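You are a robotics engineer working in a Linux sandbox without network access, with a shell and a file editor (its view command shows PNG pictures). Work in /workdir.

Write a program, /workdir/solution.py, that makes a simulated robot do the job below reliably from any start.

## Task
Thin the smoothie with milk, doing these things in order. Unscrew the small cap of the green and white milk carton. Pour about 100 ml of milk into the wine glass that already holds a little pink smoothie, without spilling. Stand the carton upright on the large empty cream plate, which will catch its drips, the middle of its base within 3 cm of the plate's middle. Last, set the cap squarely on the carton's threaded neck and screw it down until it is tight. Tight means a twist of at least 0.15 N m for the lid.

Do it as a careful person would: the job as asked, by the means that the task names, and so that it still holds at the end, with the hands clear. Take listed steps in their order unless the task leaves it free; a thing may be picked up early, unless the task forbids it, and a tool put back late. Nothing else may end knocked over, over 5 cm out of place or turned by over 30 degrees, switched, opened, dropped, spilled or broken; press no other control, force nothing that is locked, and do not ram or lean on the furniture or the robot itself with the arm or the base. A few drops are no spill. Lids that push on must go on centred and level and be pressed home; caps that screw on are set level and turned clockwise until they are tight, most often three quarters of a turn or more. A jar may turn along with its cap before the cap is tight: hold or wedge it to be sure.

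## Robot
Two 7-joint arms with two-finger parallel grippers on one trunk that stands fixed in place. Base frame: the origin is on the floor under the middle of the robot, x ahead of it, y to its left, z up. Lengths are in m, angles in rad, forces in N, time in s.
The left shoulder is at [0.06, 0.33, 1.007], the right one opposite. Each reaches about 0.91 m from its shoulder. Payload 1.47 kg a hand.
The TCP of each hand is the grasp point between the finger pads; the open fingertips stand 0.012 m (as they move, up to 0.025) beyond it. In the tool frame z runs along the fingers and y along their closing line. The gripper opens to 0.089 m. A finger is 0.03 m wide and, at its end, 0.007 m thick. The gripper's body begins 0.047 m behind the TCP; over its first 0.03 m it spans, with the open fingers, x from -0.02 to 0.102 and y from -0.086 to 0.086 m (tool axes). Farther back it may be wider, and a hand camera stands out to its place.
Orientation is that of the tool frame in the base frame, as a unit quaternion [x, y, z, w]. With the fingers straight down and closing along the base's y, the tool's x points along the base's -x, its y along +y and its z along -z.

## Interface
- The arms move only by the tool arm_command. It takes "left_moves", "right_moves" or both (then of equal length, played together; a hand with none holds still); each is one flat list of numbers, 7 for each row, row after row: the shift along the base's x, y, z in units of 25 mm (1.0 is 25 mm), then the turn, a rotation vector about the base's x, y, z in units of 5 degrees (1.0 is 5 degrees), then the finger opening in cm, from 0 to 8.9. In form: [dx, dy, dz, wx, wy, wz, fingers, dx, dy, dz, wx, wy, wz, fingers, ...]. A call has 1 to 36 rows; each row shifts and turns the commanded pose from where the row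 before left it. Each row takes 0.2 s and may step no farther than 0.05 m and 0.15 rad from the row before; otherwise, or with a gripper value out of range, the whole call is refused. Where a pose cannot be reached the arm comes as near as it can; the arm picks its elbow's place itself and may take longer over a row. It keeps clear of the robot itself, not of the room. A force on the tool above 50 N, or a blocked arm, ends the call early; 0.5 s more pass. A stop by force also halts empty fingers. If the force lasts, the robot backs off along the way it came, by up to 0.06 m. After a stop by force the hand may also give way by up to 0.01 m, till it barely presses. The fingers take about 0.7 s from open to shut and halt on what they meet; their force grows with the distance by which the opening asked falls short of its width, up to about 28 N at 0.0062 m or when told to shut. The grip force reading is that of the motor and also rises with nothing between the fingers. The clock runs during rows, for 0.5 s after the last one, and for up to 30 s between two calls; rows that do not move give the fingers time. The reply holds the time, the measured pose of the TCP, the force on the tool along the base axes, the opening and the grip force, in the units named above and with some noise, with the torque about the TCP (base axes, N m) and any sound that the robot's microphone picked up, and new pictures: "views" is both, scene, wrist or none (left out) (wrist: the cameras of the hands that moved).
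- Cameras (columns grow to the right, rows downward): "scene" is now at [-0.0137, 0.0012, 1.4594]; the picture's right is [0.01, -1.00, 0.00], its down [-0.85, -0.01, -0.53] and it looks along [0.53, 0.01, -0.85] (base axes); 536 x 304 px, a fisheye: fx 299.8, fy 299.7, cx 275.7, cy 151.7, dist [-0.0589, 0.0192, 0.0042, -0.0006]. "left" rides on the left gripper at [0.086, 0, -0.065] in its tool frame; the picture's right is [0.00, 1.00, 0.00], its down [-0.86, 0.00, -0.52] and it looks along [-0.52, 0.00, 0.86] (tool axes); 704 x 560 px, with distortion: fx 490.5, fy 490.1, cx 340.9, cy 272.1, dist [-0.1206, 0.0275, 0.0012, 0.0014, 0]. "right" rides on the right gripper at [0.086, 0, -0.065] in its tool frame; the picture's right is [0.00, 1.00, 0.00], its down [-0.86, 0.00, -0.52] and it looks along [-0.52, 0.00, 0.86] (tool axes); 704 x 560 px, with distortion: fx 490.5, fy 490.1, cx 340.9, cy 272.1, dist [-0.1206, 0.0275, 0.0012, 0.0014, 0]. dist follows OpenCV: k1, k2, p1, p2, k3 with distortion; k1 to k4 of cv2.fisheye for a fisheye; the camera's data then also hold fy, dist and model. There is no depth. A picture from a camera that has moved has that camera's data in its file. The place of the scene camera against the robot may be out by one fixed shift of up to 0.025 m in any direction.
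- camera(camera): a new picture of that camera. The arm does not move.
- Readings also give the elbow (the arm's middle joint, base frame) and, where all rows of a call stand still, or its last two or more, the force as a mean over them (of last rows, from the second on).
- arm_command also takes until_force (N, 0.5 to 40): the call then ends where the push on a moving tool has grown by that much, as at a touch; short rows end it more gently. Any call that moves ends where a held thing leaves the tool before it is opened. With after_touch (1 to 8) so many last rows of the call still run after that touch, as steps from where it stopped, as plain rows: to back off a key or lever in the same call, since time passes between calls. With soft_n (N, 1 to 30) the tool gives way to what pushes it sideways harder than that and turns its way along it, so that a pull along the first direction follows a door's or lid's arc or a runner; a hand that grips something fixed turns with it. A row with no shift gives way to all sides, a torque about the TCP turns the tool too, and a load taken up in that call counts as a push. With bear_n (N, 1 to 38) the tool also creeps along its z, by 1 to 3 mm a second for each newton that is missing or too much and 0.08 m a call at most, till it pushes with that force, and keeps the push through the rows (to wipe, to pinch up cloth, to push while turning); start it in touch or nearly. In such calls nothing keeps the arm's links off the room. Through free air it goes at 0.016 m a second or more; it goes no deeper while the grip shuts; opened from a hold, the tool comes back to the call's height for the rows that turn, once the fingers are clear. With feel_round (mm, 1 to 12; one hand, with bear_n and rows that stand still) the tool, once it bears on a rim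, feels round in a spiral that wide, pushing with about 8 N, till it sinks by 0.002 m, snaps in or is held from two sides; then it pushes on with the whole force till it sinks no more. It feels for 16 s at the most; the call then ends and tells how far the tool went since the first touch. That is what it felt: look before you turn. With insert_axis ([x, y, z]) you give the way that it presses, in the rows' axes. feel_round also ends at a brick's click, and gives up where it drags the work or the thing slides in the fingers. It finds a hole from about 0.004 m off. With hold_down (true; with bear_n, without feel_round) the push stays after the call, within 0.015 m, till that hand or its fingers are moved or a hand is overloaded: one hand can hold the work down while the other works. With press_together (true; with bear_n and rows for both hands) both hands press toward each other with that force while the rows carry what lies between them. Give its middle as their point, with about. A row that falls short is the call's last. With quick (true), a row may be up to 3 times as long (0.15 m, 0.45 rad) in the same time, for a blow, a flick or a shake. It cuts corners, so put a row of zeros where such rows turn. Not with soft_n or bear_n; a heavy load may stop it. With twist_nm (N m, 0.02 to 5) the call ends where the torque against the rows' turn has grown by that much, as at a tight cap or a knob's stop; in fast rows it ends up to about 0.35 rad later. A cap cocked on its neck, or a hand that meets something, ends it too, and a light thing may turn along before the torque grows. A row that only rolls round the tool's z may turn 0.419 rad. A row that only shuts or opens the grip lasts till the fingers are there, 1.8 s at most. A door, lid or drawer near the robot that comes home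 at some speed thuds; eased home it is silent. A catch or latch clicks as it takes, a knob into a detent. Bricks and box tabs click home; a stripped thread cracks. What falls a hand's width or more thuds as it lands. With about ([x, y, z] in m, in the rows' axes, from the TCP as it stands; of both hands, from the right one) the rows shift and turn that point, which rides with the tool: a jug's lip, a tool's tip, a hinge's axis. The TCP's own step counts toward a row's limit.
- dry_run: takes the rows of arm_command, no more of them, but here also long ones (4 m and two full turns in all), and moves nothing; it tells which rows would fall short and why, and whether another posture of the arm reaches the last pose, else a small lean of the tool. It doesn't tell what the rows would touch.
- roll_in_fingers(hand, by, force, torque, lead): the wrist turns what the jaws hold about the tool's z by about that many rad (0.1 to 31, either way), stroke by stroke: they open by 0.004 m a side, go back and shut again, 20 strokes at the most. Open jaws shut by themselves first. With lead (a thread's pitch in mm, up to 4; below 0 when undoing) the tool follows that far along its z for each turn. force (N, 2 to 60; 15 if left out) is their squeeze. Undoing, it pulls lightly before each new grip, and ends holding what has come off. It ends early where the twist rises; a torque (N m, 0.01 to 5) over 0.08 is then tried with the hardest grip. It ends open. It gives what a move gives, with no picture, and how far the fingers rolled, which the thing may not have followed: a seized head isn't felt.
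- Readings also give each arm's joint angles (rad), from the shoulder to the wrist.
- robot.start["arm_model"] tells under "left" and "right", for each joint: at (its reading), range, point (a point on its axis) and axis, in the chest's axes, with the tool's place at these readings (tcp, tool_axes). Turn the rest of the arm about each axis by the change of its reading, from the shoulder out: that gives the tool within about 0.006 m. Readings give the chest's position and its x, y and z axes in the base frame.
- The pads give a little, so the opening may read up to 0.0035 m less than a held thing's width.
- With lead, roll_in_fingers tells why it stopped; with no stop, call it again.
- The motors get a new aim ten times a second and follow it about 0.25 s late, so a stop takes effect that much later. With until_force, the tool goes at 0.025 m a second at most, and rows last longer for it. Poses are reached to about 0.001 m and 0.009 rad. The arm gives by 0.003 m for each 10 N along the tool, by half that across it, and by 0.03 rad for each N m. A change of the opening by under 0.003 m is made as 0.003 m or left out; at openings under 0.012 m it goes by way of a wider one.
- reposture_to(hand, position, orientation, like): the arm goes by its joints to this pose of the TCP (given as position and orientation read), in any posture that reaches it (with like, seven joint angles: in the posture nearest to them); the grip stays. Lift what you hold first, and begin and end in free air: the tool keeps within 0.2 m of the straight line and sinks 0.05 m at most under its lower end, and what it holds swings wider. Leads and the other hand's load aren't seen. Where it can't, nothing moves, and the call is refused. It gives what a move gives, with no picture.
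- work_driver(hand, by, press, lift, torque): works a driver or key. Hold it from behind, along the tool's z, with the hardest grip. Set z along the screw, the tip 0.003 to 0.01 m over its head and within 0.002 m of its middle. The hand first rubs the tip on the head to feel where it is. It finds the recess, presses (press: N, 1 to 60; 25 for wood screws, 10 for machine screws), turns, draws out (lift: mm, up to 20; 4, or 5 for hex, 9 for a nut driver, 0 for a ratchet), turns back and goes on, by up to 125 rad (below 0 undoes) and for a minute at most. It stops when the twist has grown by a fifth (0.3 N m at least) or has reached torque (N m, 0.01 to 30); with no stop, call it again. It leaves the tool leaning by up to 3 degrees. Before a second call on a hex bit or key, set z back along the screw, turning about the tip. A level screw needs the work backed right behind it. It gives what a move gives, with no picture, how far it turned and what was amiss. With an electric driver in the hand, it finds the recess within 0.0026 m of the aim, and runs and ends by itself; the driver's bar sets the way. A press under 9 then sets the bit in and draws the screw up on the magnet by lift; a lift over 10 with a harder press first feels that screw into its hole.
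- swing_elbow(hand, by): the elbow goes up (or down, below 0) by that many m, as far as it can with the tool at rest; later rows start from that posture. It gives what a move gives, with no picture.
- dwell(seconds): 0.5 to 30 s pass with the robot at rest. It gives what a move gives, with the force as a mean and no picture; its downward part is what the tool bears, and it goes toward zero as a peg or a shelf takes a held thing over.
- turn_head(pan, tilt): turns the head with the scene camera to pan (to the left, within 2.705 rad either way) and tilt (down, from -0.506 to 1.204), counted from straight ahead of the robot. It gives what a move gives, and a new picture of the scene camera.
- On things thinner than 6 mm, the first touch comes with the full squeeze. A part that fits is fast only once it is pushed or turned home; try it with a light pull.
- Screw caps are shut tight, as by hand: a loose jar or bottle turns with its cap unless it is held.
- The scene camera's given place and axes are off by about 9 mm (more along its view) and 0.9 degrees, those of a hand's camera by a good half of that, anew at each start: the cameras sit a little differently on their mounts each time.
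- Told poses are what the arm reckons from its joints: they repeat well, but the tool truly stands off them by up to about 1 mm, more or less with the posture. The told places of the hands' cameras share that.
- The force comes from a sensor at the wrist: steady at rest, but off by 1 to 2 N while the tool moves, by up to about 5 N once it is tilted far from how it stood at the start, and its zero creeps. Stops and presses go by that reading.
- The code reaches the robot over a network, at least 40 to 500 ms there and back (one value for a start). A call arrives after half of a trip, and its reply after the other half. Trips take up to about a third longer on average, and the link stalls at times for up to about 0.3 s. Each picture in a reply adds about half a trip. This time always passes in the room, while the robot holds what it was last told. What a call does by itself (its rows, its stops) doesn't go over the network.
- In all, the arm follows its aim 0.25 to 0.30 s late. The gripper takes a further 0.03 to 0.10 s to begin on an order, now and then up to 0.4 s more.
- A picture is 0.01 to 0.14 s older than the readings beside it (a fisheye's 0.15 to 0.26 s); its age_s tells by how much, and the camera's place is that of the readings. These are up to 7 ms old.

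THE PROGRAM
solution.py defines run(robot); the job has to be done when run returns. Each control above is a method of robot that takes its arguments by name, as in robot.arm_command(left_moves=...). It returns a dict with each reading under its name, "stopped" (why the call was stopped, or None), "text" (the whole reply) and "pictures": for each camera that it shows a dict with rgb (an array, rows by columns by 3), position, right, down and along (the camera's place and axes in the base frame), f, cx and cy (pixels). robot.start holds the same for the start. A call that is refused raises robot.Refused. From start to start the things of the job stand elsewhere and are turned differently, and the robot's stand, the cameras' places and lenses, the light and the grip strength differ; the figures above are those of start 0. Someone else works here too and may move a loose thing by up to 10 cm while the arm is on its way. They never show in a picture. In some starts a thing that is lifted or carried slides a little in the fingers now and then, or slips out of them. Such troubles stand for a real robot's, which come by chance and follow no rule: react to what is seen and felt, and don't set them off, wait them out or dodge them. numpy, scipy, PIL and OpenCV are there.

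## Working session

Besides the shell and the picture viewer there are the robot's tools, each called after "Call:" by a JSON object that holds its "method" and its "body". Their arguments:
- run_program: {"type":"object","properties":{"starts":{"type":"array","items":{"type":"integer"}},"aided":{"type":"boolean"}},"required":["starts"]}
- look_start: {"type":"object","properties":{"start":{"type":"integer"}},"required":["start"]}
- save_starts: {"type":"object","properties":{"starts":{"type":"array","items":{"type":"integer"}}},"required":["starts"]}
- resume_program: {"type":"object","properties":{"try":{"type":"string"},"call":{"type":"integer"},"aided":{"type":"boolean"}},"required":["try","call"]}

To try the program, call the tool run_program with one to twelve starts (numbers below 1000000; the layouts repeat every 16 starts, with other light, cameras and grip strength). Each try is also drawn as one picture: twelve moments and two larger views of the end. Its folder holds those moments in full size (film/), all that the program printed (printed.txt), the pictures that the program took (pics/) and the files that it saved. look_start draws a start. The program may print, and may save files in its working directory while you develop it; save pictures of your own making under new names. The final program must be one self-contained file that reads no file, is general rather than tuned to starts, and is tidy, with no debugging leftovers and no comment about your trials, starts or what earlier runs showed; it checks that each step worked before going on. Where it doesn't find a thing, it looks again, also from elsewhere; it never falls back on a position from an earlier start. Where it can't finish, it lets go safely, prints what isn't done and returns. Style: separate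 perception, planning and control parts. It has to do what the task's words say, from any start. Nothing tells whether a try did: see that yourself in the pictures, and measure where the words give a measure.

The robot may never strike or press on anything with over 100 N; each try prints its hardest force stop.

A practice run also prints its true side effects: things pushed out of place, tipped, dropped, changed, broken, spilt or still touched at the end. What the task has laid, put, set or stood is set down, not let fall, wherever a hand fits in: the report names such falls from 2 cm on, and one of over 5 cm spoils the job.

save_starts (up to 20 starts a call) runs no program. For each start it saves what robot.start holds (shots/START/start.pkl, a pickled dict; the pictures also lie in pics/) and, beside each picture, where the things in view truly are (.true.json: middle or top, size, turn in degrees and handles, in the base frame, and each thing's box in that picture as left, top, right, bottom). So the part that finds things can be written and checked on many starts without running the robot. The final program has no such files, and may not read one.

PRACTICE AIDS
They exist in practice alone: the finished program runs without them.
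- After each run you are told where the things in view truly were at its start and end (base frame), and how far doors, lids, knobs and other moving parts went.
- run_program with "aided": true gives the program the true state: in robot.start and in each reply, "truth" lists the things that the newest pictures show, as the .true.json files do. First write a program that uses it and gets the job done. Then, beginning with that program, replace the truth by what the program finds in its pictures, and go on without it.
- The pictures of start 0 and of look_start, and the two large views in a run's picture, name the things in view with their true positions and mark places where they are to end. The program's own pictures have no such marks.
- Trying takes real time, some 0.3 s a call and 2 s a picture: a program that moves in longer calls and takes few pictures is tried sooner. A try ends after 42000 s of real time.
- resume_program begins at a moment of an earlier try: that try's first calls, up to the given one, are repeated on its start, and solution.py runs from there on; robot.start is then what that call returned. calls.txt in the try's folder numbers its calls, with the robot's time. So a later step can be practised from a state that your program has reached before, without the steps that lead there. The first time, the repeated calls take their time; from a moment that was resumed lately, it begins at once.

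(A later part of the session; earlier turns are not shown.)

View /workdir/v/end020.png

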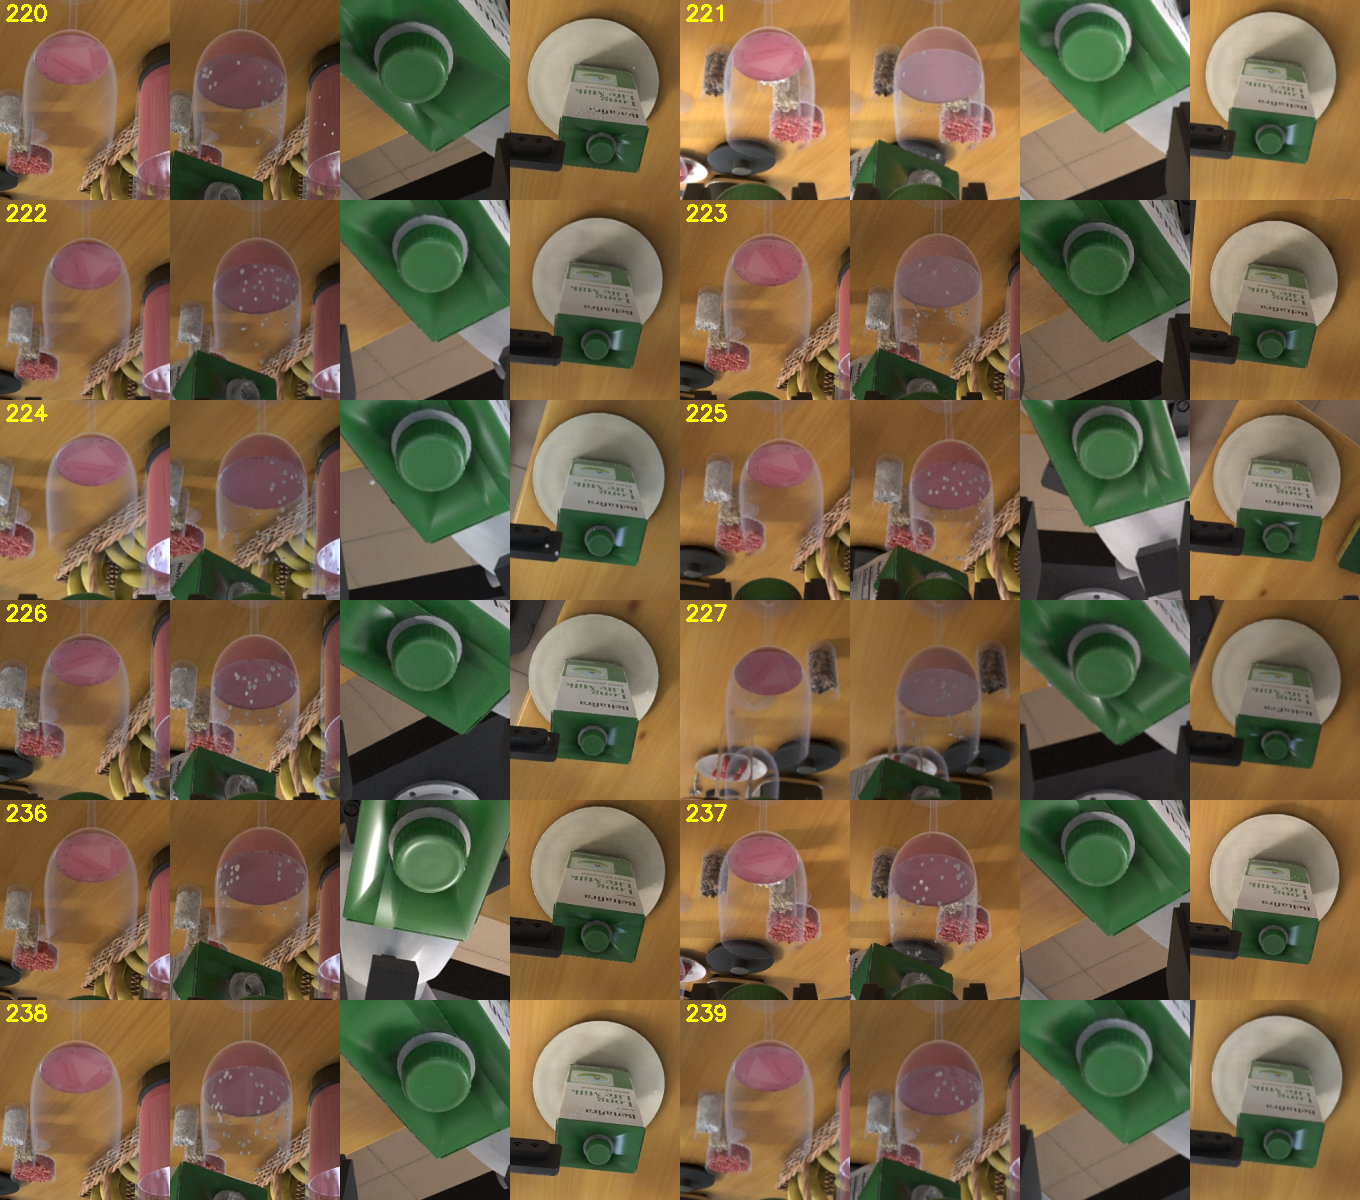

